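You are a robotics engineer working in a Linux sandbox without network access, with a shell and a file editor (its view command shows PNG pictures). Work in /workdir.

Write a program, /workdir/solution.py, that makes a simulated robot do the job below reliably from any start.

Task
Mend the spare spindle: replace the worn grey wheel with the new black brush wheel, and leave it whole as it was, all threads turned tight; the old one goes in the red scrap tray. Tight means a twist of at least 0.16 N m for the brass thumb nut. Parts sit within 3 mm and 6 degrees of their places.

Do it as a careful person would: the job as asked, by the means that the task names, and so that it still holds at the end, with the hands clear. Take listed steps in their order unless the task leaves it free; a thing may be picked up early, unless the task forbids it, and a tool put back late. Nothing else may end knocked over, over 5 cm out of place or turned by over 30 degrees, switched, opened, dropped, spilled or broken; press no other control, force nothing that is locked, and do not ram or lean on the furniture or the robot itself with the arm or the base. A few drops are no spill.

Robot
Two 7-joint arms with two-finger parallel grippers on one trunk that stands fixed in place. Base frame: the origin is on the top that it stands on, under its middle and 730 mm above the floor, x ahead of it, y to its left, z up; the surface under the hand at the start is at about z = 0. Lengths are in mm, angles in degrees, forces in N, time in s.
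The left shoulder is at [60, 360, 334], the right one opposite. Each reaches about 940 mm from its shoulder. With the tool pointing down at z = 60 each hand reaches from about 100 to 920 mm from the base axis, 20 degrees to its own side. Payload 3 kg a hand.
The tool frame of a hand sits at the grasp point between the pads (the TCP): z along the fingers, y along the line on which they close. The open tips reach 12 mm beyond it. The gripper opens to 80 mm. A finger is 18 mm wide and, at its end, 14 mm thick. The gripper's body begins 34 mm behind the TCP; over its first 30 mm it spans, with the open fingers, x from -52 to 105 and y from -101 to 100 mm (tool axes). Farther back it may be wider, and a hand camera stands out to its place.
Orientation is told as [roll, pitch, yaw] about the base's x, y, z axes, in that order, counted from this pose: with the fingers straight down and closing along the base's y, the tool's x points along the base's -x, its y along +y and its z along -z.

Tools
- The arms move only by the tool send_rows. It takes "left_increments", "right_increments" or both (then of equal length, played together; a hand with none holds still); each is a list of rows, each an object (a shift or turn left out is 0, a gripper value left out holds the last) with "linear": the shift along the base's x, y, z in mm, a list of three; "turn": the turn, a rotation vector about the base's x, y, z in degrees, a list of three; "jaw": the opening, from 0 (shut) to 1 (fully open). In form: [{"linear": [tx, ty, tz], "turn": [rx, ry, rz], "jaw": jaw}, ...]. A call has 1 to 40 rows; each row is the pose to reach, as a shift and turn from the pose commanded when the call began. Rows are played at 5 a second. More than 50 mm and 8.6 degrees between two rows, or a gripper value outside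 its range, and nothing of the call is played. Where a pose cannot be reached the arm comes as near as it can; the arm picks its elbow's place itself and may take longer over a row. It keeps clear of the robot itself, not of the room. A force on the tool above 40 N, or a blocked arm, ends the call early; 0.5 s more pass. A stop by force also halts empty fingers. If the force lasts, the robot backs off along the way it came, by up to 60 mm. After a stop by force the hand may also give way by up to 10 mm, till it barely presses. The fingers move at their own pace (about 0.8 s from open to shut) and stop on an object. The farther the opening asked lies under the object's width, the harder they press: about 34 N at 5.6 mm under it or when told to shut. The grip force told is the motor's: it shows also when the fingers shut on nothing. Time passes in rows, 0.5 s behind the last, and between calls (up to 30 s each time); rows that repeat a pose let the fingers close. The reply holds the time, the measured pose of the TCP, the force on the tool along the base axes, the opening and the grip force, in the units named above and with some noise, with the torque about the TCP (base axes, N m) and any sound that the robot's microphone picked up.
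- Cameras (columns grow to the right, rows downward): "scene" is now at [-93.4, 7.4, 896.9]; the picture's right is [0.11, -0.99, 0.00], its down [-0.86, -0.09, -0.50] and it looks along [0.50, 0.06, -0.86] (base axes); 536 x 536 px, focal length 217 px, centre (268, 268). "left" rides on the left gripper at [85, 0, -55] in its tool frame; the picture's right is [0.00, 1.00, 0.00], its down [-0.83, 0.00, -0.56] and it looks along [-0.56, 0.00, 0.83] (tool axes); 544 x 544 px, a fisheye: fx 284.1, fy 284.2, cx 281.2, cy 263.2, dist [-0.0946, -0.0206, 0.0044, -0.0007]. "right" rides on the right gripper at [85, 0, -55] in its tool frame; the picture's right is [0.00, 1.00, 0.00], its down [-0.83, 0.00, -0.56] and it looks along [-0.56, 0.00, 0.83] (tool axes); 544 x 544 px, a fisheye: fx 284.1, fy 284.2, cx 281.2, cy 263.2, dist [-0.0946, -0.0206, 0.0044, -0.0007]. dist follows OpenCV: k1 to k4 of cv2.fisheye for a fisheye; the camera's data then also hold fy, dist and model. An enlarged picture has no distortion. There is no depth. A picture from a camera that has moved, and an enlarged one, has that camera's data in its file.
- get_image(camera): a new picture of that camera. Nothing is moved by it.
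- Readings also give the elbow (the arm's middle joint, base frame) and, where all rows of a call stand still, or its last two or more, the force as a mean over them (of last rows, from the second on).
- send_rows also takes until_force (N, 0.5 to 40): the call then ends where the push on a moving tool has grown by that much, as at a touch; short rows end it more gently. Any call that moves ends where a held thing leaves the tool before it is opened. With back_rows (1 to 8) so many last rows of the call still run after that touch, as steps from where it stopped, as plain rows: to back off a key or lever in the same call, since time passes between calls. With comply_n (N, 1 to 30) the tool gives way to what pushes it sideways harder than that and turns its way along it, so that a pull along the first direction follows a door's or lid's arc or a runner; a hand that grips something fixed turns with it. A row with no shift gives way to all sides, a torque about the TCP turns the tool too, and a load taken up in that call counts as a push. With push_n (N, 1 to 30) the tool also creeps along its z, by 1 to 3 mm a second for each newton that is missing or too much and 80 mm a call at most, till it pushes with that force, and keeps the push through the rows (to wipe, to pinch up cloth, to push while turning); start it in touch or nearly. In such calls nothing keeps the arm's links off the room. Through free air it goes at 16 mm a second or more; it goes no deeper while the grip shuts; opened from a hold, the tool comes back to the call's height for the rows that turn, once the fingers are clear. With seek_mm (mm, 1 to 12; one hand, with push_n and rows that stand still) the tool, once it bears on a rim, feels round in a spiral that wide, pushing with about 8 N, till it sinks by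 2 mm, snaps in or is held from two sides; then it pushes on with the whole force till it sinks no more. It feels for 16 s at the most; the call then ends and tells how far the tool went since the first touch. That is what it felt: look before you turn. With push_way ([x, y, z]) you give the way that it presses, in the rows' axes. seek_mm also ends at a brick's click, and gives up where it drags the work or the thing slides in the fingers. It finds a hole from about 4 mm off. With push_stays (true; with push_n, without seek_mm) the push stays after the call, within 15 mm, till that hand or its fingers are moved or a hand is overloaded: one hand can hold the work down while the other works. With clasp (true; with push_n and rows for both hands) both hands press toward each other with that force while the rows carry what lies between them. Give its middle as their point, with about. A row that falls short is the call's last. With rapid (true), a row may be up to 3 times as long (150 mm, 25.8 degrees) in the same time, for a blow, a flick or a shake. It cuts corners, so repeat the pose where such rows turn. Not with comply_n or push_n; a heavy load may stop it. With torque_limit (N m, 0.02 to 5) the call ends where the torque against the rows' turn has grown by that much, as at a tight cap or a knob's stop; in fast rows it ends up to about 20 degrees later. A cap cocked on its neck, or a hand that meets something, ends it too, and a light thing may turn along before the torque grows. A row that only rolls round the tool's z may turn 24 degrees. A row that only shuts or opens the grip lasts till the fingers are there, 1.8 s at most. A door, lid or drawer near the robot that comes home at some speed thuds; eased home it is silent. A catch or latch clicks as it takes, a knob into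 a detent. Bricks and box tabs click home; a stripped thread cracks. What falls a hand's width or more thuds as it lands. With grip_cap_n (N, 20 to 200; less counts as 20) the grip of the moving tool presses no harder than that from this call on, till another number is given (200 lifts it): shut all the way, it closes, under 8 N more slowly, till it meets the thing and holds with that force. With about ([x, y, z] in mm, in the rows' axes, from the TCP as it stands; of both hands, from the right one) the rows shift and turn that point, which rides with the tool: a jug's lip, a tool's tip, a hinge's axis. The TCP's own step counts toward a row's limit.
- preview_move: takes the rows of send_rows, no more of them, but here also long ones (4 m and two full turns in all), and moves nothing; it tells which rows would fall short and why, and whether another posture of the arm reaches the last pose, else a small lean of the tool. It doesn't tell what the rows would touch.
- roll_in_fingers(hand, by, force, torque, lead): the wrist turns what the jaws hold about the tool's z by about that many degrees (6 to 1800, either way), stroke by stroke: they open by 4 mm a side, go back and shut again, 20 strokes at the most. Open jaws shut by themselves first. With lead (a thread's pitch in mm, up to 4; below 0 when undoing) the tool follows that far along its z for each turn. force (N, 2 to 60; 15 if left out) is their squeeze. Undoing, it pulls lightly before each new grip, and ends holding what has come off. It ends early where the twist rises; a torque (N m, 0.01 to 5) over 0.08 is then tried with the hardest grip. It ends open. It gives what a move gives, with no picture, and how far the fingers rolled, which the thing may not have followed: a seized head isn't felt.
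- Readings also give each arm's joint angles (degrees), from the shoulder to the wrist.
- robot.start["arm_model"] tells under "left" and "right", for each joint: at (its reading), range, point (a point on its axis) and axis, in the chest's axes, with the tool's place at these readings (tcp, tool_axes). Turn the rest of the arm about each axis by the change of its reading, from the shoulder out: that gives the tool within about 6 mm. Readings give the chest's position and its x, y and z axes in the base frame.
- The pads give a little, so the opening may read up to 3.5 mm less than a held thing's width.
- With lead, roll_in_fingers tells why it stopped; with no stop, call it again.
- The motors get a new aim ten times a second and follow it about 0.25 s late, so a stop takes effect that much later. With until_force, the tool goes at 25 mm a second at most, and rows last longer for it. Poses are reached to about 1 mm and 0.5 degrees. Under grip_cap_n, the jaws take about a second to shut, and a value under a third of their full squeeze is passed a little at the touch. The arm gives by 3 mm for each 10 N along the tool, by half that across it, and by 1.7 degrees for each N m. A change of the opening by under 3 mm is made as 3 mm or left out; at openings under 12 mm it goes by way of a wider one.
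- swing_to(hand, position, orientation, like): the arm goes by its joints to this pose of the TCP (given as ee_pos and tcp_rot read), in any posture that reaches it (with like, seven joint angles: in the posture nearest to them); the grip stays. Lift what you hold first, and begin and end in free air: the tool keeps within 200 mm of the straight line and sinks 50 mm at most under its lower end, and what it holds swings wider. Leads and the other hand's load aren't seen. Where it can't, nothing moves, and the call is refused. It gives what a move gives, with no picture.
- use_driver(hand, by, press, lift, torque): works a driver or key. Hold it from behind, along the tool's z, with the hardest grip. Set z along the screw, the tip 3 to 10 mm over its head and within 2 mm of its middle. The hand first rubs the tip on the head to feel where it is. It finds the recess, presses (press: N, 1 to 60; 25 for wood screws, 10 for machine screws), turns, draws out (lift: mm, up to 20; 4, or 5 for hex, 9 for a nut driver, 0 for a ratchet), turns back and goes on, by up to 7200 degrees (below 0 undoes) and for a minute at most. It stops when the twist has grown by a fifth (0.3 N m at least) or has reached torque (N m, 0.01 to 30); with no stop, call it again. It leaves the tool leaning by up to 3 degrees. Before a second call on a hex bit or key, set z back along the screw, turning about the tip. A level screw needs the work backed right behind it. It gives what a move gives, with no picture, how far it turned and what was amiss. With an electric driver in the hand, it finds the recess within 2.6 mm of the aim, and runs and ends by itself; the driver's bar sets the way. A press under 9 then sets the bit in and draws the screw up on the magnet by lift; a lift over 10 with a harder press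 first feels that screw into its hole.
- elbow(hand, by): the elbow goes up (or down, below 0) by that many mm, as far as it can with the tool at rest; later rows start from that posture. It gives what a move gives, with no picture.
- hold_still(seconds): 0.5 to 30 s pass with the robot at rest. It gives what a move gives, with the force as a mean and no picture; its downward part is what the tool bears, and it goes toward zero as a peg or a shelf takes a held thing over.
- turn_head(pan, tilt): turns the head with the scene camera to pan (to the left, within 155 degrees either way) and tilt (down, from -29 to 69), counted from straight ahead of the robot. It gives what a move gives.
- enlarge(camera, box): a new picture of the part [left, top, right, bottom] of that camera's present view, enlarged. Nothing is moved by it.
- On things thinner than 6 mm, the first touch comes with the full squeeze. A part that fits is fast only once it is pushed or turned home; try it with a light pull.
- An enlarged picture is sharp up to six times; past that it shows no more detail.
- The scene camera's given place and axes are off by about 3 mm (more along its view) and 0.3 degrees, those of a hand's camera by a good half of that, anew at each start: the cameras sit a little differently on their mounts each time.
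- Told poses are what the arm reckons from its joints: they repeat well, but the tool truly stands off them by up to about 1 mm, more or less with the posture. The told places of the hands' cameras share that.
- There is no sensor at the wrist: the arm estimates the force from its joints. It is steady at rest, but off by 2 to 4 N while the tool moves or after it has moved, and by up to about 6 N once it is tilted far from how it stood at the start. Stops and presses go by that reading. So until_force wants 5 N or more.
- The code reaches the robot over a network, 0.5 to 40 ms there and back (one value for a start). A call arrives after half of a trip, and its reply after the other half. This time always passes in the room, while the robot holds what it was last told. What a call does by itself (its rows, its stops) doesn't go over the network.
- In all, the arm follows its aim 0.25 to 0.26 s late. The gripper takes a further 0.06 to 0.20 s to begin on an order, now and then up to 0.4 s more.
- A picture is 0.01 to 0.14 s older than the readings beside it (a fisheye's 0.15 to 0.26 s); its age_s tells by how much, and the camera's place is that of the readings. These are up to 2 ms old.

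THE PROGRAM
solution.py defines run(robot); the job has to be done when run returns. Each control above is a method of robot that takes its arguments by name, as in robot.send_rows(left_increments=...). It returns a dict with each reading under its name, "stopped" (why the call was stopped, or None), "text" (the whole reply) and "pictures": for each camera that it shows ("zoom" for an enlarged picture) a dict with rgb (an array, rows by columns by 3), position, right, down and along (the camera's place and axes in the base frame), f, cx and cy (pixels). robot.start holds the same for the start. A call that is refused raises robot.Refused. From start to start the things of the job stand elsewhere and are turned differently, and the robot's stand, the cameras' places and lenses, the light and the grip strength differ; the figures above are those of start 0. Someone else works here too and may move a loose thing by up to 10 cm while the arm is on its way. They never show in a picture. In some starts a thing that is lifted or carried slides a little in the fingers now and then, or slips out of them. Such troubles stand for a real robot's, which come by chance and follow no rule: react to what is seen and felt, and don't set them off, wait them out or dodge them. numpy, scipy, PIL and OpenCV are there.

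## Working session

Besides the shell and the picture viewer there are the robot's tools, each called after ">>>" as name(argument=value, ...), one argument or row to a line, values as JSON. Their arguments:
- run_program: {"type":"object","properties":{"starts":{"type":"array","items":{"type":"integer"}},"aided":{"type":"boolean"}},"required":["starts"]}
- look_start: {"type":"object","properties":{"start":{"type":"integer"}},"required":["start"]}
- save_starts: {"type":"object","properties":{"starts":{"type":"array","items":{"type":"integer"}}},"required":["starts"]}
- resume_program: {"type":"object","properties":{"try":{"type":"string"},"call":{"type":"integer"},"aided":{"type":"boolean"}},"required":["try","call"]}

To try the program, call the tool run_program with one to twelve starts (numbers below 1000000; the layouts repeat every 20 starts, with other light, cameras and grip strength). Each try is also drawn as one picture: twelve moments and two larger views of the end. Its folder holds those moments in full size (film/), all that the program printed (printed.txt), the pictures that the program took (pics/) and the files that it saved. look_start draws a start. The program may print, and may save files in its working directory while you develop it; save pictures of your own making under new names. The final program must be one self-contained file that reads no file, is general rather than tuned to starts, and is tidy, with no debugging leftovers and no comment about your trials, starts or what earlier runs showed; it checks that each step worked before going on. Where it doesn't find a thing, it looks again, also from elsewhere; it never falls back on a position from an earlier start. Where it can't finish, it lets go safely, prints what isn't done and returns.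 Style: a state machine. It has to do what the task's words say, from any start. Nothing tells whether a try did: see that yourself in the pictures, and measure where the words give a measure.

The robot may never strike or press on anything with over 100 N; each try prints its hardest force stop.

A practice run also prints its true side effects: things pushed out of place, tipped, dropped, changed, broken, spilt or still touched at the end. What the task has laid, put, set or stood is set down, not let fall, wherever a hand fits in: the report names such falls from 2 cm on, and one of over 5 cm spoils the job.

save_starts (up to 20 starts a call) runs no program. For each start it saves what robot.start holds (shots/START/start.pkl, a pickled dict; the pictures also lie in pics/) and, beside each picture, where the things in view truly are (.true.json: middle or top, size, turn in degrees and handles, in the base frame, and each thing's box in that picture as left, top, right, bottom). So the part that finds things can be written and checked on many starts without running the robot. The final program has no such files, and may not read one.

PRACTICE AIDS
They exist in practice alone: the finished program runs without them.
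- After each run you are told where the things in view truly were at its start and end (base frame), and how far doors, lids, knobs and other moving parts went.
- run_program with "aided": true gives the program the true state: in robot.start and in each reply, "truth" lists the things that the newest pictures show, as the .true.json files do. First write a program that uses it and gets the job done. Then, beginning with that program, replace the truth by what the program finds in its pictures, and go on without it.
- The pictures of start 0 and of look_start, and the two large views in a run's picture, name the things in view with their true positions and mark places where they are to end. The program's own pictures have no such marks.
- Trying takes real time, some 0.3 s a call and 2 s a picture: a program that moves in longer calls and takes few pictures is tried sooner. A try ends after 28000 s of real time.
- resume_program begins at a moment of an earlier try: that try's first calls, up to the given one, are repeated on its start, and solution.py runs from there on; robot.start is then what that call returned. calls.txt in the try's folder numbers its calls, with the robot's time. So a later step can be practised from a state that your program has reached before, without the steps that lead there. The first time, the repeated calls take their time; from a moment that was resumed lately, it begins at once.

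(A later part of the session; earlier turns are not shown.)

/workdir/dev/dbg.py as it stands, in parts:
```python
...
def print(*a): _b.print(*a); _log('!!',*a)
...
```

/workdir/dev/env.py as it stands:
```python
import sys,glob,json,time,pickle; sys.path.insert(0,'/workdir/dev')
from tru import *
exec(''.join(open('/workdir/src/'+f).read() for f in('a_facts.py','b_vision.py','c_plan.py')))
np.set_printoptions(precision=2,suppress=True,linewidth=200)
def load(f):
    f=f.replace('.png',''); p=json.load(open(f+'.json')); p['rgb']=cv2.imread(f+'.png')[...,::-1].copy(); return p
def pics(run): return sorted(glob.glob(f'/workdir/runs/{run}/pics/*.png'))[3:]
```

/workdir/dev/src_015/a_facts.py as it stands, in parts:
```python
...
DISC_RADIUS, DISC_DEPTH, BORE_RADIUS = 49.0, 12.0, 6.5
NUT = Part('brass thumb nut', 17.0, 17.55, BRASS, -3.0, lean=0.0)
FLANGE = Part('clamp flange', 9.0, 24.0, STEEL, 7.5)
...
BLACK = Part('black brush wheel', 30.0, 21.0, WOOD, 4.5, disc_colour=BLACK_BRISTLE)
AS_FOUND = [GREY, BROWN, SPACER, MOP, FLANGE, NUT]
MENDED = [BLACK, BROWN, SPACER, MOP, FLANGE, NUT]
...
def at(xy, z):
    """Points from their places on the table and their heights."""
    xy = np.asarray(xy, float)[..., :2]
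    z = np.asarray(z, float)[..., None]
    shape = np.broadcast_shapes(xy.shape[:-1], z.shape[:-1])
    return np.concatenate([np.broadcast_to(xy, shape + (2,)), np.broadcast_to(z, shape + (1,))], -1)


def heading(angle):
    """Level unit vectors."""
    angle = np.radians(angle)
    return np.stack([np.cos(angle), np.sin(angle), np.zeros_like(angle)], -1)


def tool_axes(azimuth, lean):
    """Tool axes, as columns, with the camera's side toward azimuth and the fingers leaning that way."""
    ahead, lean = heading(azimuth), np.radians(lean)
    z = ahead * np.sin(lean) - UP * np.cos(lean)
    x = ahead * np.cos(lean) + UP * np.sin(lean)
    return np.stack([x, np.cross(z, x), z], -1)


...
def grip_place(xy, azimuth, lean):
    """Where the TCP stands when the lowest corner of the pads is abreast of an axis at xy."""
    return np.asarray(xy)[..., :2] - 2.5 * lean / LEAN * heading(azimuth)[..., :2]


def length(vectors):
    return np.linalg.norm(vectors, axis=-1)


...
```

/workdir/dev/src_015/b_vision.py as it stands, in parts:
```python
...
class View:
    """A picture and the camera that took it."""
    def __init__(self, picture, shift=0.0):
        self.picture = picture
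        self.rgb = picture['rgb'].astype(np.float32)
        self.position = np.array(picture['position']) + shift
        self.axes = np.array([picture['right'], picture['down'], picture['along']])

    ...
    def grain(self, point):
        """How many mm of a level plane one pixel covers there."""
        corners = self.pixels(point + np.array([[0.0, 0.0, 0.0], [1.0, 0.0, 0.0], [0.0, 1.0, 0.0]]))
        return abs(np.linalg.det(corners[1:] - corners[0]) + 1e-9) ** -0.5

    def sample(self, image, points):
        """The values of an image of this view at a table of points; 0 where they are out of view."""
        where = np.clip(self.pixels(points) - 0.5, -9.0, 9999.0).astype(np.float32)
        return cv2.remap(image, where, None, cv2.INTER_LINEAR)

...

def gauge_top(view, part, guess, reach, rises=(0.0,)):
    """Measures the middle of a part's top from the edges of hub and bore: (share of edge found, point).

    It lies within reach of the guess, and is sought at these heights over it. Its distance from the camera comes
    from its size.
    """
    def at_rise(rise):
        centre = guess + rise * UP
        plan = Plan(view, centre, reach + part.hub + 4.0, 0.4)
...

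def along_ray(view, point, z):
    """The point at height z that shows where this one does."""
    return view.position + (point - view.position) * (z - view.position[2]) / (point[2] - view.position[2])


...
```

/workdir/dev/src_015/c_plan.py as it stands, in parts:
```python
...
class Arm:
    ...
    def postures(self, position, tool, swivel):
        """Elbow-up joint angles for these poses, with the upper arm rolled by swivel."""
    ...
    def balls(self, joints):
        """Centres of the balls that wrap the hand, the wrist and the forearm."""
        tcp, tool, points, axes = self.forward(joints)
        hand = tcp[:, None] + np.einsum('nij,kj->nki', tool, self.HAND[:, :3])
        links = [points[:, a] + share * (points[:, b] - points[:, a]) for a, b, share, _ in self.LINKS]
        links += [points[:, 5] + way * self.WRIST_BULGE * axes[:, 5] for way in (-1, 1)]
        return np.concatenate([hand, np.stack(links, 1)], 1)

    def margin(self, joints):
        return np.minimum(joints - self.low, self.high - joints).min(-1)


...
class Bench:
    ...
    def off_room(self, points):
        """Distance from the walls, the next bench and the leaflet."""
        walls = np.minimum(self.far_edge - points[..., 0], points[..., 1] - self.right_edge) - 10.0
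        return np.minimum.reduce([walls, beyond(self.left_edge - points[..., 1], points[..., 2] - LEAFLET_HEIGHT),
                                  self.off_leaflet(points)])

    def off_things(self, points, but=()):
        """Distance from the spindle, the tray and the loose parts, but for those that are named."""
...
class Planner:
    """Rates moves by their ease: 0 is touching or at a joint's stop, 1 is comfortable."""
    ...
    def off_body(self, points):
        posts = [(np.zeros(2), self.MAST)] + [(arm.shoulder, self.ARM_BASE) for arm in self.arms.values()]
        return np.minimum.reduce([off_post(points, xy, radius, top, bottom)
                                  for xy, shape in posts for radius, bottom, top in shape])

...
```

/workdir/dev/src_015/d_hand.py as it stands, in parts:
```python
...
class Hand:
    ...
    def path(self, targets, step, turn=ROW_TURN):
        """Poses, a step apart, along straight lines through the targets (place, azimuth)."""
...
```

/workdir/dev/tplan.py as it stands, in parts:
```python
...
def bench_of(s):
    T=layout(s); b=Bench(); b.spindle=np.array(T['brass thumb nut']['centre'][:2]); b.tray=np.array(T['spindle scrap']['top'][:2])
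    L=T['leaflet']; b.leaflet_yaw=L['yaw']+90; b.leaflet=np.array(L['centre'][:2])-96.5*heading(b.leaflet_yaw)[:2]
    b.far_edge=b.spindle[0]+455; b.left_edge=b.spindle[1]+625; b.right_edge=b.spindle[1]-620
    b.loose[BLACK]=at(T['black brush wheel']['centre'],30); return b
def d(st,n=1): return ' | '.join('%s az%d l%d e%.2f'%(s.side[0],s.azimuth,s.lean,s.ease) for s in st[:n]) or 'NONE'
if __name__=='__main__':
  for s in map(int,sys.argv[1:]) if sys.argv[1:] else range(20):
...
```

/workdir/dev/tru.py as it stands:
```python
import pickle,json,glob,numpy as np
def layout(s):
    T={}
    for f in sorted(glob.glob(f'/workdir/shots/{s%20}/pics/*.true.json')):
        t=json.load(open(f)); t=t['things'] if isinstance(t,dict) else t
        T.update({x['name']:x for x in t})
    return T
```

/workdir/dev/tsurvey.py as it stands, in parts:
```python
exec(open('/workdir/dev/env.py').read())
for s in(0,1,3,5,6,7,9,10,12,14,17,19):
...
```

View /workdir/pics/m.png

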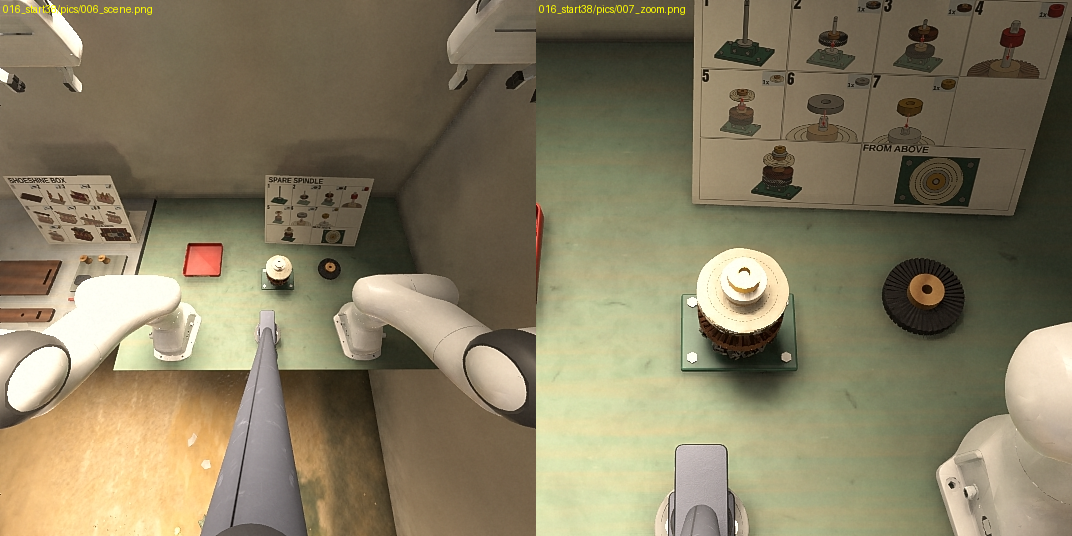

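```bash
cd /workdir && python3 - <<'E'
import glob,re,collections,numpy as np
S=collections.defaultdict(list)
for f in glob.glob('runs/01[56]_start*/log.txt'):
    st=''
    if '016_start38' in f: continue
    for l in open(f):
        if l.startswith('=='): st=l.split()[1]
        m=re.match(r'\s+(gauge_top|spot_part) #(\d+) (.*?) (-?\d\.\d\d) ',l)
        if m: S[m[1],st,m[3]].append((float(m[4]),f.split('/')[1][4:]+'#'+m[2]))
for k in sorted(S):
    v=sorted(S[k]); print(k,len(v),'med %.2f'%np.median([a for a,b in v]),v[:3])
E
```

```text
('gauge_top', 'inspect', 'brass thumb nut') 6 med 0.89 [(0.79, 'start6#382'), (0.82, 'start12#399'), (0.86, 'start10#414')]
('gauge_top', 'pick_up', 'black brush wheel') 9 med 0.82 [(0.53, 'start12#207'), (0.61, 'start10#217'), (0.69, 'start6#190')]
('gauge_top', 'pick_up', 'brass thumb nut') 10 med 0.83 [(0.25, 'start0#328'), (0.53, 'start12#342'), (0.67, 'start10#355')]
('gauge_top', 'pick_up', 'brown brush wheel') 9 med 0.97 [(0.52, 'start12#234'), (0.71, 'start6#217'), (0.87, 'start11#250')]
('gauge_top', 'pick_up', 'calico mop') 9 med 0.92 [(0.83, 'start12#288'), (0.87, 'start10#301'), (0.87, 'start17#274')]
('gauge_top', 'pick_up', 'clamp flange') 8 med 0.77 [(0.52, 'start12#315'), (0.62, 'start6#298'), (0.72, 'start10#328')]
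('gauge_top', 'pick_up', 'red spacer') 8 med 0.94 [(0.84, 'start14#263'), (0.9, 'start6#244'), (0.93, 'start11#277')]
('gauge_top', 'put_on', 'black brush wheel') 16 med 0.76 [(0.58, 'start11#217'), (0.63, 'start14#225'), (0.65, 'start6#207')]
('gauge_top', 'put_on', 'brown brush wheel') 16 med 0.80 [(0.64, 'start17#236'), (0.68, 'start11#267'), (0.68, 'start14#253')]
('gauge_top', 'put_on', 'calico mop') 17 med 0.90 [(0.33, 'start19#328'), (0.34, 'start0#291'), (0.34, 'start6#288')]
('gauge_top', 'put_on', 'clamp flange') 16 med 0.81 [(0.69, 'start11#340'), (0.74, 'start17#318'), (0.75, 'start11#348')]
('gauge_top', 'put_on', 'red spacer') 16 med 0.75 [(0.64, 'start11#294'), (0.64, 'start14#280'), (0.66, 'start10#291')]
('gauge_top', 'sight_shaft', 'brass thumb nut') 126 med 0.86 [(0.63, 'start6#25'), (0.64, 'start21#38'), (0.65, 'start7#32')]
('gauge_top', 'start_nut', 'brass thumb nut') 14 med 0.73 [(0.65, 'start17#355'), (0.65, 'start17#427'), (0.71, 'start12#355')]
('gauge_top', 'tighten', 'brass thumb nut') 6 med 0.86 [(0.79, 'start6#345'), (0.8, 'start12#366'), (0.86, 'start10#379')]
('gauge_top', 'undo_nut', 'brass thumb nut') 21 med 0.89 [(0.76, 'start10#64'), (0.76, 'start6#39'), (0.83, 'start12#38')]
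('spot_part', 'inspect', 'worn grey wheel') 12 med 0.84 [(0.75, 'start11#429'), (0.78, 'start19#432'), (0.79, 'start12#407')]
('spot_part', 'park', 'brass thumb nut') 24 med 0.87 [(0.4, 'start11#86'), (0.4, 'start11#86'), (0.47, 'start7#84')]
('spot_part', 'park', 'brown brush wheel') 18 med 0.93 [(0.87, 'start17#159'), (0.87, 'start17#159'), (0.89, 'start0#156')]
('spot_part', 'park', 'calico mop') 18 med 0.90 [(0.79, 'start17#123'), (0.81, 'start17#123'), (0.82, 'start12#120')]
('spot_part', 'park', 'clamp flange') 16 med 0.97 [(0.92, 'start14#102'), (0.92, 'start14#102'), (0.93, 'start12#102')]
('spot_part', 'park', 'red spacer') 16 med 0.93 [(0.72, 'start17#141'), (0.72, 'start17#141'), (0.81, 'start14#138')]
('spot_part', 'pick_up', 'black brush wheel') 18 med 0.95 [(0.76, 'start17#189'), (0.77, 'start17#189'), (0.92, 'start11#197')]
('spot_part', 'pick_up', 'brass thumb nut') 22 med 0.94 [(0.86, 'start12#339'), (0.87, 'start10#352'), (0.87, 'start12#339')]
('spot_part', 'pick_up', 'brown brush wheel') 18 med 0.92 [(0.88, 'start19#215'), (0.89, 'start17#216'), (0.9, 'start11#224')]
('spot_part', 'pick_up', 'calico mop') 18 med 0.89 [(0.84, 'start12#285'), (0.84, 'start17#271'), (0.86, 'start12#285')]
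('spot_part', 'pick_up', 'clamp flange') 16 med 0.96 [(0.9, 'start14#318'), (0.9, 'start14#318'), (0.92, 'start11#328')]
('spot_part', 'pick_up', 'red spacer') 16 med 0.92 [(0.81, 'start14#260'), (0.82, 'start14#260'), (0.89, 'start6#241')]
('spot_part', 'scrap', 'worn grey wheel') 24 med 0.84 [(0.52, 'start17#181'), (0.64, 'start11#189'), (0.7, 'start17#181')]
('spot_part', 'search', 'black brush wheel') 3 med 0.92 [(0.84, 'start10#57'), (0.92, 'start10#57'), (0.94, 'start10#57')]
('spot_part', 'search', 'brass thumb nut') 9 med 0.58 [(0.39, 'start11#90'), (0.39, 'start11#90'), (0.4, 'start11#90')]
('spot_part', 'search', 'clamp flange') 78 med 0.29 [(0.07, 'start3#114'), (0.07, 'start3#184'), (0.11, 'start3#171')]
('spot_part', 'search', 'worn grey wheel') 6 med 0.59 [(0.22, 'start12#174'), (0.25, 'start14#175'), (0.59, 'start12#174')]
('spot_part', 'survey', 'black brush wheel') 23 med 0.92 [(0.07, 'start10#8'), (0.12, 'start10#8'), (0.86, 'start10#8')]
```

```bash
cd /workdir && cat > dev/shots.py <<'E'
exec(open('/workdir/dev/env.py').read())
def shots(run):
    out=pickle.load(open(f'/workdir/runs/{run}/shots.pkl','rb'))
    for s in out:
        s['pic']['rgb']=cv2.imdecode(s['png'],1)[...,::-1].copy(); s['view']=View(s['pic'],s['pos']-np.array(s['pic']['position'])); s['run']=run
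    return out
RUNS=[d.split('/')[-2] for d in sorted(glob.glob('/workdir/runs/016_*/shots.pkl'))]
def sheet(ims,cols,S=260,f='/workdir/pics/m.png'):
    W=np.zeros((S*((len(ims)+cols-1)//cols),S*cols,3),np.uint8)
    for i,(im,t) in enumerate(ims):
        im=cv2.resize(np.ascontiguousarray(im),(S,S),interpolation=cv2.INTER_AREA); cv2.putText(im,t,(2,12),0,0.42,(255,255,0),1)
        W[i//cols*S:i//cols*S+S,i%cols*S:i%cols*S+S]=im
    cv2.imwrite(f,W[...,::-1])
E
cat > /tmp/x.py <<'E'
exec(open('/workdir/dev/shots.py').read())
ims=[]
for r in RUNS:
    for s in shots(r):
        if s['kind']=='hand' and s['half']==60 and s['part'] in (NUT.name,):
            ims.append((s['pic']['rgb'],'%s t%s'%(r[9:],s['truth'][s['part']]['tilt'])))
sheet(ims,6,240); print(len(ims))
E
python3 /tmp/x.py
```

```text
18
```

View /workdir/pics/m.png

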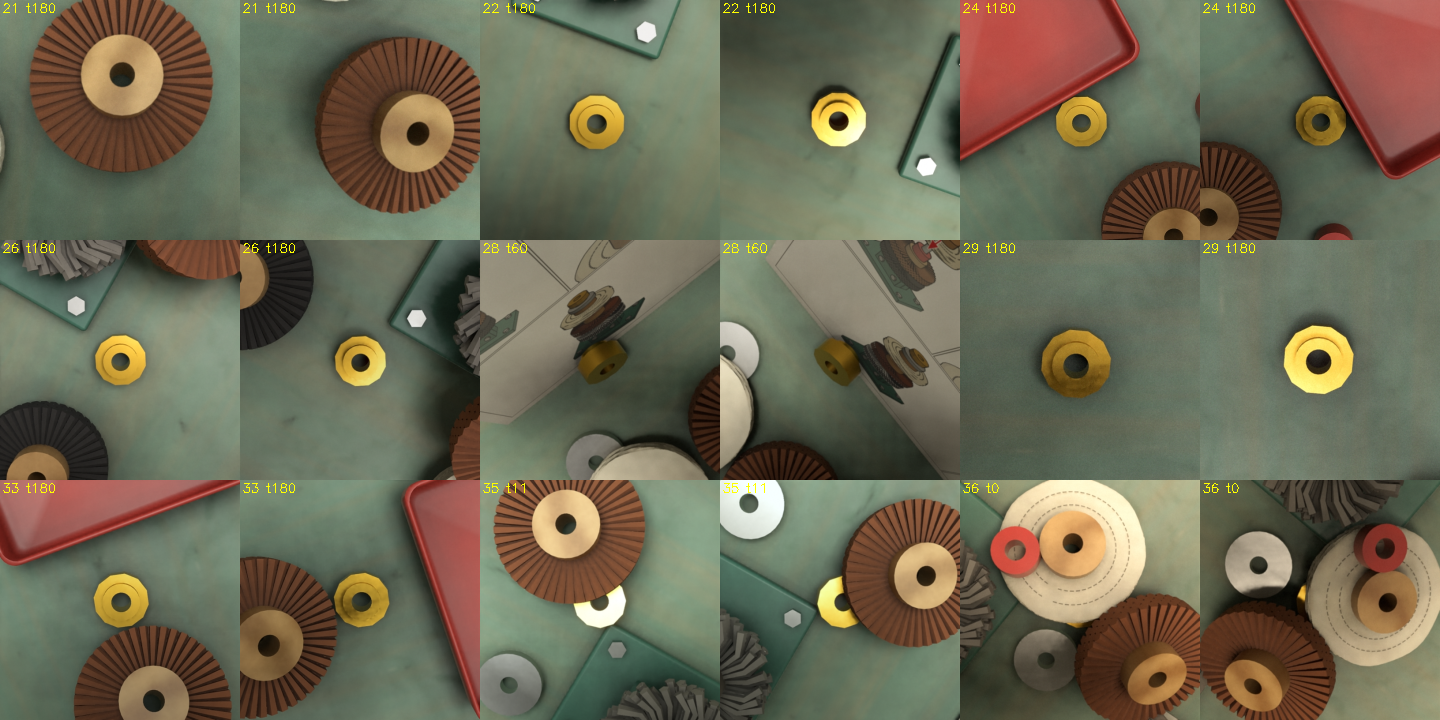

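```bash
cd /workdir && cat > /tmp/x.py <<'E'
exec(open('/workdir/dev/shots.py').read())
ims=[]
for r in RUNS:
    seen=set()
    for s in shots(r):
        if s['kind']=='hand' and s['half']==60 and s['part']!=NUT.name and s['part'] not in seen:
            t=s['truth'][s['part']]['tilt']
            if 5<t<175 or (t==180 and 'mop' in s['part']+'' ) or (t==180 and 'brown' in s['part']):
                seen.add(s['part']); ims.append((s['pic']['rgb'],'%s %s t%s'%(r[9:],s['part'][:12],t)))
sheet(ims,7,205); print(len(ims))
E
python3 /tmp/x.py
```

```text
20
```

View /workdir/pics/m.png

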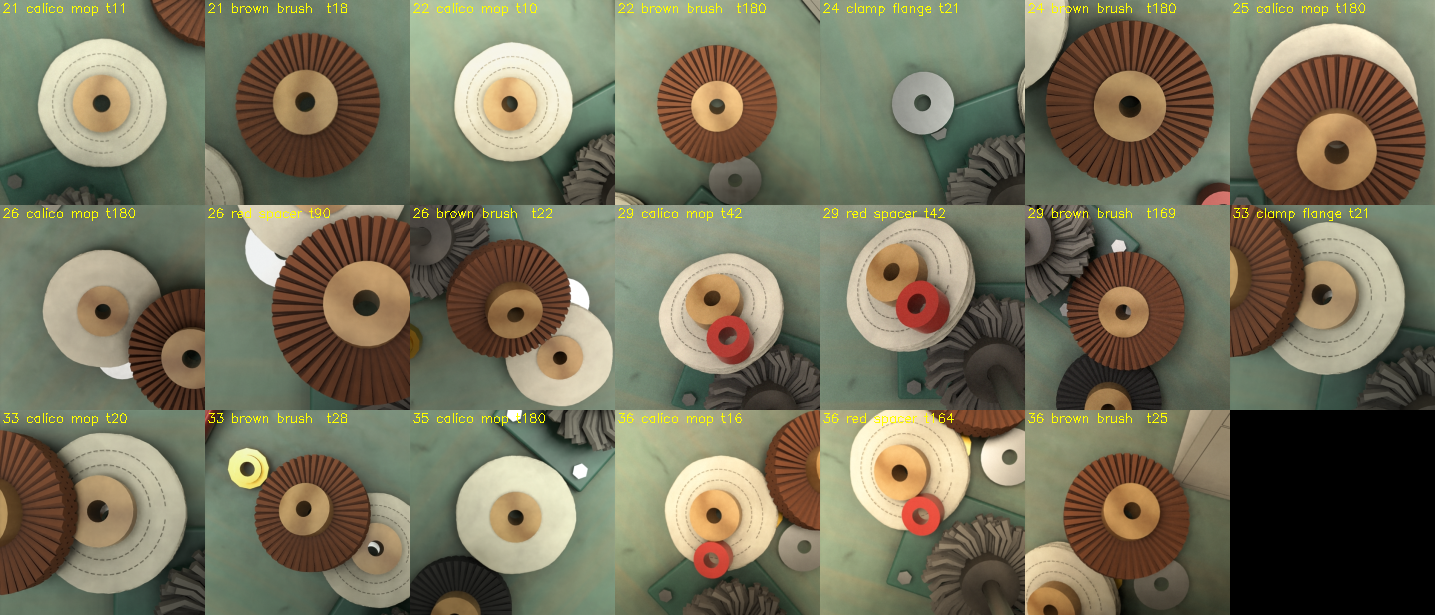

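```bash
cd /workdir && cat > /tmp/x.py <<'E'
import sys; sys.argv=sys.argv[:1]; __name__='x'
exec(open('/workdir/dev/tplan.py').read())
s=0; st=pickle.load(open(f'/workdir/shots/{s}/start.pkl','rb')); b=bench_of(s); P=Planner(st,b); b.loose={}; b.stack=MENDED[:5]
print(b.spindle,b.leaflet,b.leaflet_yaw,[a.shoulder for a in P.arms.values()])
xy=np.array([238.,-189]); 
for side in ('left','right'):
  arm=P.arms[side]
  for lean in (0,25,47):
    az=np.arange(-180.,180,20); tool=tool_axes(az,lean)
    for z in (14,220,340):
        best=None
        rows=[]
        for sw in (-35,0,35,70):
            q=arm.postures(at(grip_place(xy,az,lean),z),tool,np.full(len(az),sw)); balls=arm.balls(q)
            other=(cdist(balls.reshape(-1,3),P.other_arm[side])-arm.radii).min(1).reshape(balls.shape[:2])
            G=dict(room=b.off_room(balls),thing=b.off_things(balls),body=P.off_body(balls),other=other)
            G={k:(v-arm.radii) for k,v in G.items()}
            rows.append([ (min([(arm.margin(q)[i]*25/14,'J',0)]+[(v[i].min(),k[0],v[i].argmin()) for k,v in G.items()])) for i in range(len(az))])
        print(side[0],lean,z,' '.join('%d%s%d'%max(r[i] for r in rows) for i in range(len(az))))
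E
python3 /tmp/x.py; grep -n 'preview' runs/015_start7/log.txt | head -5;  sed -n '/lift_off brass/,$p' runs/015_start7/log.txt | cut -c1-330 | head -24; grep -h 'preview' runs/01[456]*/log.txt | cut -c1-260 | sed 's/#[0-9]*//' | cut -c1-200 | sort | uniq -c | sort -rn | head -20
```

```text
[185. -45.] [ 411. -143.] -3.0 [array([ 60., 360.]), array([  60., -360.])]
l 0 14 2t20 -1t6 2t20 2t20 2t20 2t20 2t20 2t20 2t20 2t20 -1t2 2t20 2t20 2t20 -9t8 -10t8 2t20 2t20
l 0 220 41b8 16b8 4b8 9b8 30b8 32b6 18b6 16b6 25b6 44b6 63b7 59b7 61b7 53b2 32b2 18b2 16b2 25b2
l 0 340 41b8 16b8 4b8 -17J0 18J0 32b6 18b6 16b6 25b6 44b6 63b7 59b7 61b7 53b2 32b2 18b2 16b2 25b2
l 25 14 17t1 3t6 -8t18 -19t20 -15t20 -8t20 -8t11 -32t20 -27t20 -13t20 -21b13 -36b13 -29b13 -2b13 25t8 24t8 32t1 22t1
l 25 220 60b8 47b8 41b8 43b8 24J0 52b6 29b6 14b6 11b6 12b13 -16b13 -28b13 -23b13 0b13 13b2 11b2 22b2 43b2
l 25 340 60b8 47b8 41b8 24J0 -7J0 36J0 29b6 14b6 11b6 21b6 26b10 21b10 23b10 27b2 13b2 11b2 22b2 43b2
l 47 14 18t1 6t6 -10t6 -32t21 -29t21 -46t19 -61t11 -27b15 -37t20 -10t2 -24b13 -73b13 -48b13 -25b20 6b20 34b2 33t1 23t1
l 47 220 87b0 80t6 67t6 65t6 71t7 31b16 39b6 15b6 2b6 -1b13 -67b13 -90b13 -90b13 -39b20 1b2 9b2 29b2 57b2
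l 47 340 85b0 85b8 83b8 76J0 52J0 16J0 39b6 15b6 2b6 4b6 -25b11 -32b11 -31b11 -7b11 1b2 9b2 29b2 57b2
r 0 14 -28b17 -28b17 -28b17 -28b17 -28b17 -28b17 -28b17 -28b17 -28b17 -28b17 -28b17 -28b17 -28b17 -28b17 -28b17 -28b17 -28b17 -28b17
r 0 220 -42J0 -42J0 -42J0 -42J0 -42J0 -42J0 -42J0 -42J0 -42J0 -42J0 -42J0 -42J0 -42J0 -42J0 -42J0 -42J0 -42J0 -42J0
r 0 340 16J0 16b8 14J0 14J0 16J0 16J0 16J0 16b6 16J0 16J0 16J0 16J0 16J0 14J0 14J0 16J0 16b2 16J0
r 25 14 17t1 3t6 -6t6 1t6 5t11 -7t11 -8t11 3b21 1t2 -6t2 -21b13 -65b18 -29b13 -2b13 18b16 9b20 8b20 18b16
r 25 220 0b17 30J0 30J0 27J0 19b16 10b16 -6b17 -31b17 -62b20 -90b21 -106b21 -116b17 -109b20 -98b20 -75b20 -45b17 -29b17 3J0
r 25 340 40J0 43J0 41b8 41J0 37J0 32J0 24J0 14b6 -3r14 -19r14 -35b17 -46b17 -41b17 -22b17 -5b16 22J0 22b2 35J0
r 47 14 18t1 6t6 -10t6 -14t6 -19t11 -60t11 -57t11 -20t11 -14t2 -10t2 -24b13 -85J0 -48b13 -10b20 -6b20 10b20 28J0 23t1
r 47 220 40J0 45J0 46J0 43J0 39J0 30J0 5b17 -32b17 -58b21 -112b21 -131b17 -111b17 -103b17 -138b17 -80b20 -42b17 -9b17 29b16
r 47 340 53J0 59J0 61J0 60J0 56J0 48J0 37J0 15b6 -10b16 -51b17 -88b20 -117b20 -106b20 -70b21 -22b16 9b2 29b2 44J0
== lift_off brass thumb nut t=119 call 73
  #74 120s send l {'until_force': 14.0} p [285.8, -94.8, 185.8] F [2.7, -0.7, -0.9] w 35.7 ff 44.2  
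  #75 121s send l  p [285.7, -95.0, 219.7] F [0.0, -2.4, -1.5] w 35.7 ff 44.1  
== park brass thumb nut t=121 call 75
  #77 123s send l  p [149.2, -150.2, 219.8] F [1.8, 0.8, -2.9] w 35.7 ff 43.7  
  #78 125s send l  p [150.0, -150.0, 58.3] F [0.5, -1.1, -0.6] w 35.7 ff 44.1  
  #79 127s send l {'until_force': 8.0} p [150.1, -150.1, 20.3] F [1.4, 0.9, 0.3] w 35.7 ff 43.8  
  #80 128s send l {'until_force': 6.0} p [150.2, -150.1, 14.5] F [1.1, 0.8, 0.0] w 35.7 ff 44.0  
  #81 130s send l  p [150.1, -150.0, 14.0] F [2.0, 0.5, 0.8] w 80.0 ff 0.0  
  #82 132s send l  p [149.8, -149.8, 220.3] F [1.2, -1.1, -1.1] w 80.0 ff 0.1  
    spot_part #84 brass thumb nut 0.47 [ 150. -150.   17.] err [ 0. -1.  0.] tilt 0 0.0s
    spot_part #84 brass thumb nut 0.47 [ 146.8 -151.6   29. ] err [-3.2 -2.6 12. ] tilt 0 0.0s
== take_off clamp flange t=132 call 84
  #85 133s send l  p [150.0, -149.5, 250.1] F [1.3, 0.7, 0.1] w 80.0 ff 0.1  left hand out of reach, approached as far as the arm can: row 1 (row 1: the arm would meet the other arm; short by 10.0 mm and 0.0
!! take_off: the left hand fell short of its pose
== recover clamp flange t=133 call 85
  #86 134s send l  p [150.0, -149.6, 250.0] F [1.1, 0.8, 0.0] w 80.0 ff 0.0  
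!! TRUTH clamp flange [285.0, -95.0, 151.0] tilt 0 [146.0, 155.0] hand [ 150.  -149.6  250. ]
== take_off clamp flange t=134 call 87
  #88 135s send l  p [150.0, -149.6, 250.0] F [1.3, 0.6, -0.1] w 80.0 ff 0.1  left hand out of reach, approached as far as the arm can: row 1 (row 1: the arm would meet the other arm; short by 30.0 mm and 0.0
!! take_off: the left hand fell short of its pose
== recover clamp flange t=135 call 88
  #89 136s send l  p [150.3, -149.6, 250.1] F [2.1, -0.1, -0.1] w 80.0 ff 0.1  
!! TRUTH clamp flange [285.0, -95.0, 151.0] tilt 0 [146.0, 155.0] hand [ 150.3 -149.6  250.1]
      6    preview left hand would fall short: row 7, 8, 9, 10 (row 7: joint 7 at its end (1 is at the shoulder); short by 0.0 mm and 95.0 degrees; another posture of the arm reaches the last pose)
      1    preview left hand would fall short: row 7, 8, 9, 10 (row 7: joint 2, 7 at its end (1 is at the shoulder); short by 4.0 mm and 77.0 degrees; another posture of the arm reaches the last pose)
      1    preview left hand would fall short: row 7, 8, 9, 10 (row 7: joint 2, 7 at its end (1 is at the shoulder); short by 4.0 mm and 74.0 degrees; another posture of the arm reaches the last pose)
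      1    preview left hand would fall short: row 7, 8, 9, 10 (row 7: joint 2, 7 at its end (1 is at the shoulder); short by 4.0 mm and 68.0 degrees; another posture of the arm reaches the last pose)
      1    preview left hand would fall short: row 7, 8, 9 (row 7: joint 2, 7 at its end (1 is at the shoulder); short by 4.0 mm and 64.0 degrees; another posture of the arm reaches the last pose)
      1    preview left hand would fall short: row 7, 8, 9 (row 7: joint 2, 7 at its end (1 is at the shoulder); short by 3.0 mm and 54.0 degrees; another posture of the arm reaches the last pose)
```

```bash
cd /workdir && cat > /tmp/x.py <<'E'
exec(open('/workdir/dev/env.py').read()); exec(open('/workdir/dev/shots.py').read())
D=pickle.load(open('/workdir/runs/015_start12/data.pkl','rb'))
ims=[(cv2.imdecode(d['png'],1)[...,::-1],'12 %s %.2f'%(d['part'][:9],d['out'][0])) for d in D if d['png'] is not None and d['f']=='gauge_top']
for r in ('015_start19','015_start6','015_start11'):
    D=pickle.load(open(f'/workdir/runs/{r}/data.pkl','rb'))
    ims+=[(cv2.imdecode(d['png'],1)[...,::-1],'%s %s %.2f'%(r[9:],d['part'][:9],d['out'][0])) for d in D if d['png'] is not None and d['f']=='gauge_top']
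sheet(ims[:10],5,285); print(len(ims))
E
python3 /tmp/x.py; grep 'gauge_top' runs/015_start12/log.txt | cut -c1-130
```

```text
7
    gauge_top #13 brass thumb nut 0.81 [233.9   5.7 168.1] err [-1.1  0.7 -4.9] tilt 0 0.1s
    gauge_top #16 brass thumb nut 0.79 [234.    5.6 168. ] err [-1.   0.6 -5. ] tilt 0 0.1s
    gauge_top #19 brass thumb nut 0.81 [235.8   2.9 168.6] err [ 0.8 -2.1 -4.4] tilt 0 0.1s
    gauge_top #22 brass thumb nut 0.88 [236.4   2.5 168.5] err [ 1.4 -2.5 -4.5] tilt 0 0.1s
    gauge_top #25 brass thumb nut 0.80 [233.6   6.2 168.2] err [-1.4  1.2 -4.8] tilt 0 0.1s
    gauge_top #32 brass thumb nut 0.85 [235.3   4.4 171.1] err [ 0.3 -0.6 -1.9] tilt 0 0.0s
    gauge_top #38 brass thumb nut 0.83 [234.8   4.6 172.2] err [-0.2 -0.4 -0.8] tilt 0 0.1s
    gauge_top #207 black brush wheel 0.53 [ 110.7 -218.7   32.7] err [-0.3 -0.7  2.7] tilt 0 0.1s
    gauge_top #216 black brush wheel 0.85 [235.4   3.4 215.2] err [-0.6 -0.6  1.2] tilt 0 0.1s
    gauge_top #224 black brush wheel 0.71 [235.3   4.6  71.8] err [ 0.3 -0.4  1.8] tilt 0 0.0s
    gauge_top #234 brown brush wheel 0.52 [184.8 184.7  32.2] err [-0.2 -0.3  2.2] tilt 0 0.1s
    gauge_top #243 brown brush wheel 0.87 [234.6   3.9 216. ] err [-0.4 -1.1  1. ] tilt 0 0.1s
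    gauge_top #251 brown brush wheel 0.71 [235.3   3.8 101.5] err [ 0.3 -1.2  1.5] tilt 0 0.0s
    gauge_top #261 red spacer 0.94 [290.  184.7  17.6] err [ 0.  -0.3  1.6] tilt 0 0.0s
    gauge_top #270 red spacer 0.82 [235.1   4.  218.8] err [ 0.1 -1.   0.8] tilt 0 0.1s
    gauge_top #278 red spacer 0.66 [235.2   3.6 116.9] err [ 0.2 -0.4  0.9] tilt 0 0.0s
    gauge_top #288 calico mop 0.83 [535.6 359.4  30.2] err [ 0.6 -0.6  0.2] tilt 0 0.1s
    gauge_top #297 calico mop 0.93 [235.8   3.7 215.7] err [-0.2 -1.3  0.7] tilt 0 0.1s
    gauge_top #305 calico mop 0.64 [235.7   4.2 146.7] err [-0.3 -0.8  0.7] tilt 0 0.1s
    gauge_top #315 clamp flange 0.52 [ 290.3 -305.9   10.2] err [ 0.3 -0.9  1.2] tilt 0 0.1s
    gauge_top #324 clamp flange 0.82 [235.7   3.7 213.4] err [-0.3 -0.3  0.4] tilt 0 0.1s
    gauge_top #332 clamp flange 0.81 [235.5   4.1 155.8] err [-0.5 -0.9  0.8] tilt 0 0.1s
    gauge_top #342 brass thumb nut 0.53 [ 290.1 -164.1   15.3] err [-0.9  0.9 -1.7] tilt 0 0.1s
    gauge_top #355 brass thumb nut 0.71 [234.    1.2 223.1] err [ 1.   0.2 -0.9] tilt 0 0.1s
    gauge_top #366 brass thumb nut 0.80 [234.    6.  179.2] err [-1.   1.  -1.8] tilt 0 0.1s
    gauge_top #399 brass thumb nut 0.82 [234.8   4.8 172. ] err [-0.2 -0.2 -1. ] tilt 0 0.1s
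```

View /workdir/pics/m.png

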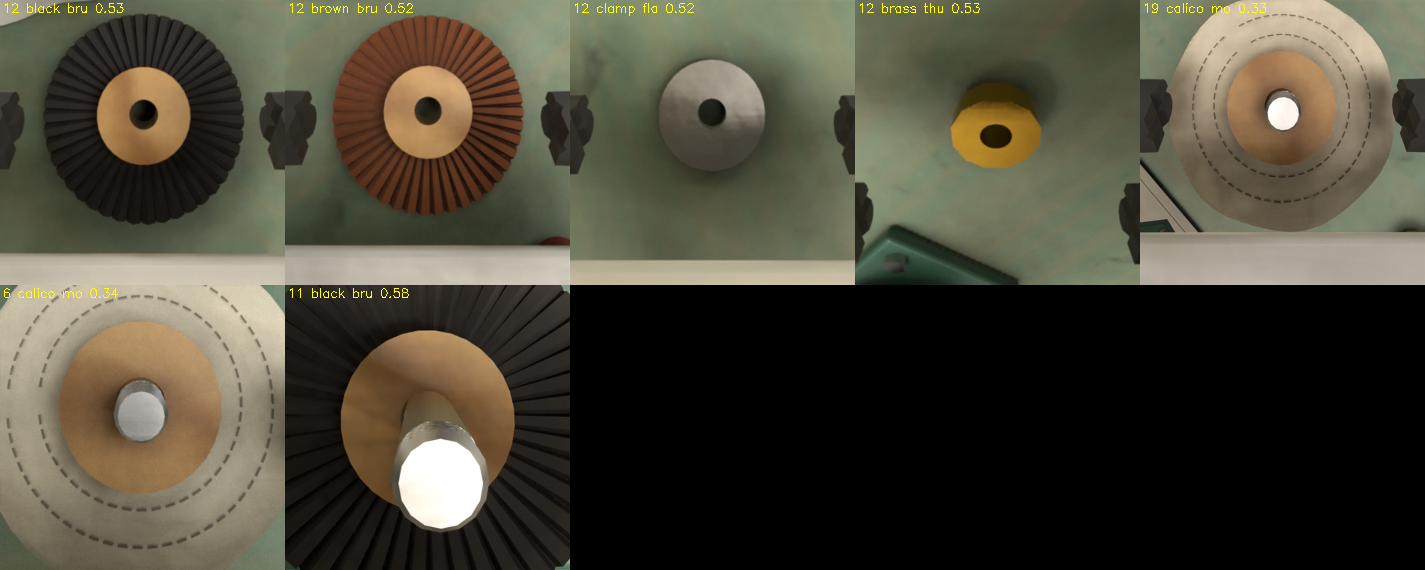

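```bash
cd /workdir && cat > dev/gdata.py <<'E'
exec(open('/workdir/dev/shots.py').read())
import os
PART={p.name:p for p in AS_FOUND+[BLACK]}
def entries(run,f='gauge_top'):
    D=pickle.load(open(f'/workdir/runs/{run}/data.pkl','rb'))
    files={}
    for j in glob.glob(f'/workdir/runs/{run}/pics/*.json'):
        if 'true' in j: continue
        p=json.load(open(j)); files[tuple(np.round(p['position']+p['along']+[p['f']],1))]=j[:-5]
    for d in D:
        if d['f']!=f: continue
        if d['png'] is not None: rgb=cv2.imdecode(d['png'],1)[...,::-1].copy()
        else:
            k=tuple(np.round(list(d['pic']['position'])+list(d['pic']['along'])+[d['pic']['f']],1))
            if k not in files: continue
            rgb=cv2.imread(files[k]+'.png')[...,::-1].copy()
        d['view']=View({**d['pic'],'rgb':rgb},d['pos']-np.array(d['pic']['position'])); d['P']=PART[d['part']]; d['run']=run
        t=d['truth'].get(d['part']); d['true']=t and np.array([*t['centre'][:2],t['foot_top_z'][1]])
        yield d
E
cat > /tmp/x.py <<'E'
exec(open('/workdir/dev/gdata.py').read())
import collections
R=collections.defaultdict(list)
for run in [r.split('/')[-1] for r in glob.glob('/workdir/runs/015_*')]:
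  for d in entries(run):
    if d['state']!='pick_up': continue
    view,part,top=d['view'],d['P'],d['out'][1]
    logs = np.log(cv2.GaussianBlur(view.rgb, (0, 0), 0.8) + 12.0)
    spokes = heading(np.arange(0.0, 360.0, 4.0)); out=[]
    for r in (part.hub,BORE_RADIUS):
        steps = np.linspace(-2,2,81); points = top + (r + steps)[None,:, None] * spokes[:, None]
        c = length(np.gradient(ndimage.gaussian_filter1d(view.sample(logs, points), 1.0, axis=1), axis=1))
        e=steps[c.argmax(1)]; out+=[np.median(e),np.quantile(np.abs(e-np.median(e)),.75)]
    R[run].append((part.name[:6],round(d['out'][0],2),np.array(out),round(view.grain(top),2),d['true'] is not None and round(top[2]-d['true'][2],1)))
for run in ('015_start12','015_start6','015_start14'):
    for r in R[run]: print(run,*r)
print(sum(len(v) for v in R.values()))
E
python3 /tmp/x.py; ls runs/015_start12/pics | wc -l
```

```text
015_start12 black  0.53 [ 0.05  0.1  -0.25  0.1 ] 0.23 2.7
015_start12 brown  0.52 [ 0.    0.1  -0.25  0.1 ] 0.24 2.2
015_start12 red sp 0.94 [ 0.05  0.05 -0.1   0.05] 0.19 1.6
015_start12 calico 0.83 [ 0.03  0.07 -0.15  0.1 ] 0.21 0.2
015_start12 clamp  0.52 [ 0.    0.05 -0.52  0.48] 0.23 1.2
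015_start12 brass  0.53 [ 0.35  0.4  -0.2   0.2 ] 0.24 -1.7
015_start6 black  0.69 [ 0.03  0.07 -0.25  0.15] 0.23 2.1
015_start6 brown  0.71 [ 0.05  0.05 -0.2   0.1 ] 0.25 1.5
015_start6 red sp 0.9 [ 0.05  0.05 -0.15  0.14] 0.19 1.3
015_start6 calico 0.91 [ 0.05  0.1  -0.15  0.05] 0.24 0.3
015_start6 clamp  0.62 [ 0.05  0.1  -0.3   0.15] 0.27 1.3
015_start6 brass  0.83 [ 0.35  0.3  -0.1   0.05] 0.2 -1.2
015_start14 black  0.76 [ 0.    0.05 -0.2   0.1 ] 0.25 1.5
015_start14 brown  1.0 [ 0.    0.05 -0.1   0.05] 0.16 1.0
015_start14 red sp 0.84 [ 0.05  0.05 -0.95  0.89] 0.19 1.0
015_start14 calico 0.92 [ 0.05  0.1  -0.15  0.05] 0.25 0.4
015_start14 clamp  0.77 [ 0.05  0.1  -0.2   0.15] 0.27 1.1
015_start14 brass  0.87 [ 0.25  0.25 -0.07  0.07] 0.23 -1.3
53
104
```

```bash
cd /workdir && cat > dev/tgauge.py <<'E'
exec(open('/workdir/dev/gdata.py').read())
import collections
E=[d for run in [r.split('/')[-1] for r in sorted(glob.glob('/workdir/runs/01[56]_*')) if os.path.exists(r+'/data.pkl')] for d in entries(run) if d['true'] is not None and d['out'][0]>0.3 and length(d['true']-d['out'][1])<9 and not(d['state']=='sight_shaft' and d['call']<40)]
def test(fn):
    R=collections.defaultdict(list)
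    for d in E:
        s,top=fn(d['view'],d['P'],d['centre'],*d['args']); R[d['state']+('H' if d['held'] else ''),'nut' if d['P'] is NUT else 'fl' if d['P'] is FLANGE else 'other'].append([s,*(top-d['true'])])
    for k in sorted(R):
        a=np.array(R[k]); print('%-24s n%3d share min %.2f q10 %.2f med %.2f  xy rms %.2f  z %.2f sd %.2f max %.1f'%(k,len(a),a[:,0].min(),np.quantile(a[:,0],.1),np.median(a[:,0]),np.sqrt((a[:,1:3]**2).sum(1).mean()),a[:,3].mean(),a[:,3].std(),np.abs(a[:,3]).max()))
if __name__=='__main__':
    import inspect
    src=open('/workdir/src/b_vision.py').read(); src=src[src.index('def gauge_top'):src.index('def along_ray')]
    test(gauge_top)
    for name,rep in [('lin',[("np.log(cv2.GaussianBlur(view.rgb, (0, 0), 0.8) + 12.0)","cv2.GaussianBlur(view.rgb, (0, 0), 0.8) / 100")]),('sqrt',[("np.log(cv2.GaussianBlur(view.rgb, (0, 0), 0.8) + 12.0)","np.sqrt(cv2.GaussianBlur(view.rgb, (0, 0), 0.8))/5")])]:
        s=src
        for a,b in rep: assert a in s; s=s.replace(a,b)
        g={**globals()}; exec(s,g); print(name); test(g['gauge_top'])
E
python3 dev/tgauge.py
```

```text
('inspect', 'nut')       n  6 share min 0.79 q10 0.81 med 0.89  xy rms 0.37  z -0.86 sd 0.40 max 1.7
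('pick_up', 'fl')        n  8 share min 0.52 q10 0.59 med 0.77  xy rms 0.54  z 1.17 sd 0.17 max 1.5
('pick_up', 'nut')       n  9 share min 0.53 q10 0.64 med 0.83  xy rms 1.50  z -1.36 sd 0.53 max 2.4
('pick_up', 'other')     n 35 share min 0.52 q10 0.70 med 0.93  xy rms 0.71  z 1.20 sd 0.61 max 2.7
('put_on', 'fl')         n  8 share min 0.74 q10 0.75 med 0.80  xy rms 0.59  z 0.80 sd 0.19 max 1.0
('put_on', 'other')      n 30 share min 0.34 q10 0.63 med 0.68  xy rms 0.69  z 1.25 sd 1.43 max 8.6
('put_onH', 'fl')        n  8 share min 0.69 q10 0.74 med 0.81  xy rms 0.72  z 0.06 sd 0.79 max 1.9
('put_onH', 'other')     n 33 share min 0.81 q10 0.84 med 0.93  xy rms 0.78  z 0.64 sd 0.43 max 1.7
('start_nutH', 'nut')    n 14 share min 0.65 q10 0.67 med 0.73  xy rms 0.96  z -1.32 sd 1.95 max 5.2
('tighten', 'nut')       n  6 share min 0.79 q10 0.80 med 0.86  xy rms 1.02  z -1.19 sd 0.50 max 1.8
('undo_nut', 'nut')      n 10 share min 0.76 q10 0.76 med 0.90  xy rms 0.51  z -0.81 sd 0.15 max 1.2
lin
('inspect', 'nut')       n  6 share min 0.92 q10 0.93 med 0.94  xy rms 0.44  z -0.64 sd 0.40 max 1.4
('pick_up', 'fl')        n  8 share min 0.87 q10 0.90 med 0.96  xy rms 0.55  z 0.80 sd 0.14 max 1.1
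('pick_up', 'nut')       n  9 share min 0.74 q10 0.77 med 0.91  xy rms 1.04  z -0.56 sd 0.45 max 1.4
('pick_up', 'other')     n 35 share min 0.94 q10 0.98 med 1.00  xy rms 0.70  z 0.89 sd 0.31 max 1.6
('put_on', 'fl')         n  8 share min 0.72 q10 0.73 med 0.79  xy rms 0.59  z 0.76 sd 0.20 max 1.0
('put_on', 'other')      n 30 share min 0.41 q10 0.62 med 0.68  xy rms 0.69  z 0.90 sd 0.88 max 5.5
('put_onH', 'fl')        n  8 share min 0.75 q10 0.80 med 0.87  xy rms 0.72  z 0.17 sd 0.78 max 1.7
('put_onH', 'other')     n 33 share min 0.82 q10 0.88 med 0.93  xy rms 0.78  z 0.52 sd 0.40 max 1.4
('start_nutH', 'nut')    n 14 share min 0.63 q10 0.65 med 0.74  xy rms 0.76  z -1.00 sd 2.07 max 5.1
('tighten', 'nut')       n  6 share min 0.87 q10 0.88 med 0.90  xy rms 0.51  z -0.39 sd 0.33 max 0.7
('undo_nut', 'nut')      n 10 share min 0.90 q10 0.90 med 0.93  xy rms 0.52  z -0.63 sd 0.18 max 1.0
sqrt
('inspect', 'nut')       n  6 share min 0.82 q10 0.83 med 0.89  xy rms 0.39  z -0.88 sd 0.38 max 1.6
('pick_up', 'fl')        n  8 share min 0.63 q10 0.66 med 0.91  xy rms 0.55  z 0.98 sd 0.15 max 1.3
('pick_up', 'nut')       n  9 share min 0.53 q10 0.68 med 0.82  xy rms 1.47  z -1.27 sd 0.53 max 2.2
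('pick_up', 'other')     n 35 share min 0.70 q10 0.82 med 0.98  xy rms 0.71  z 1.06 sd 0.49 max 2.3
('put_on', 'fl')         n  8 share min 0.75 q10 0.75 med 0.80  xy rms 0.58  z 0.78 sd 0.19 max 1.0
('put_on', 'other')      n 30 share min 0.42 q10 0.63 med 0.68  xy rms 0.69  z 1.05 sd 0.88 max 5.4
('put_onH', 'fl')        n  8 share min 0.74 q10 0.79 med 0.85  xy rms 0.72  z 0.09 sd 0.79 max 1.8
('put_onH', 'other')     n 33 share min 0.81 q10 0.87 med 0.94  xy rms 0.78  z 0.60 sd 0.41 max 1.5
('start_nutH', 'nut')    n 14 share min 0.63 q10 0.67 med 0.73  xy rms 0.87  z -1.30 sd 1.91 max 5.0
('tighten', 'nut')       n  6 share min 0.81 q10 0.82 med 0.88  xy rms 0.86  z -0.99 sd 0.45 max 1.6
('undo_nut', 'nut')      n 10 share min 0.81 q10 0.82 med 0.90  xy rms 0.51  z -0.81 sd 0.17 max 1.2
```

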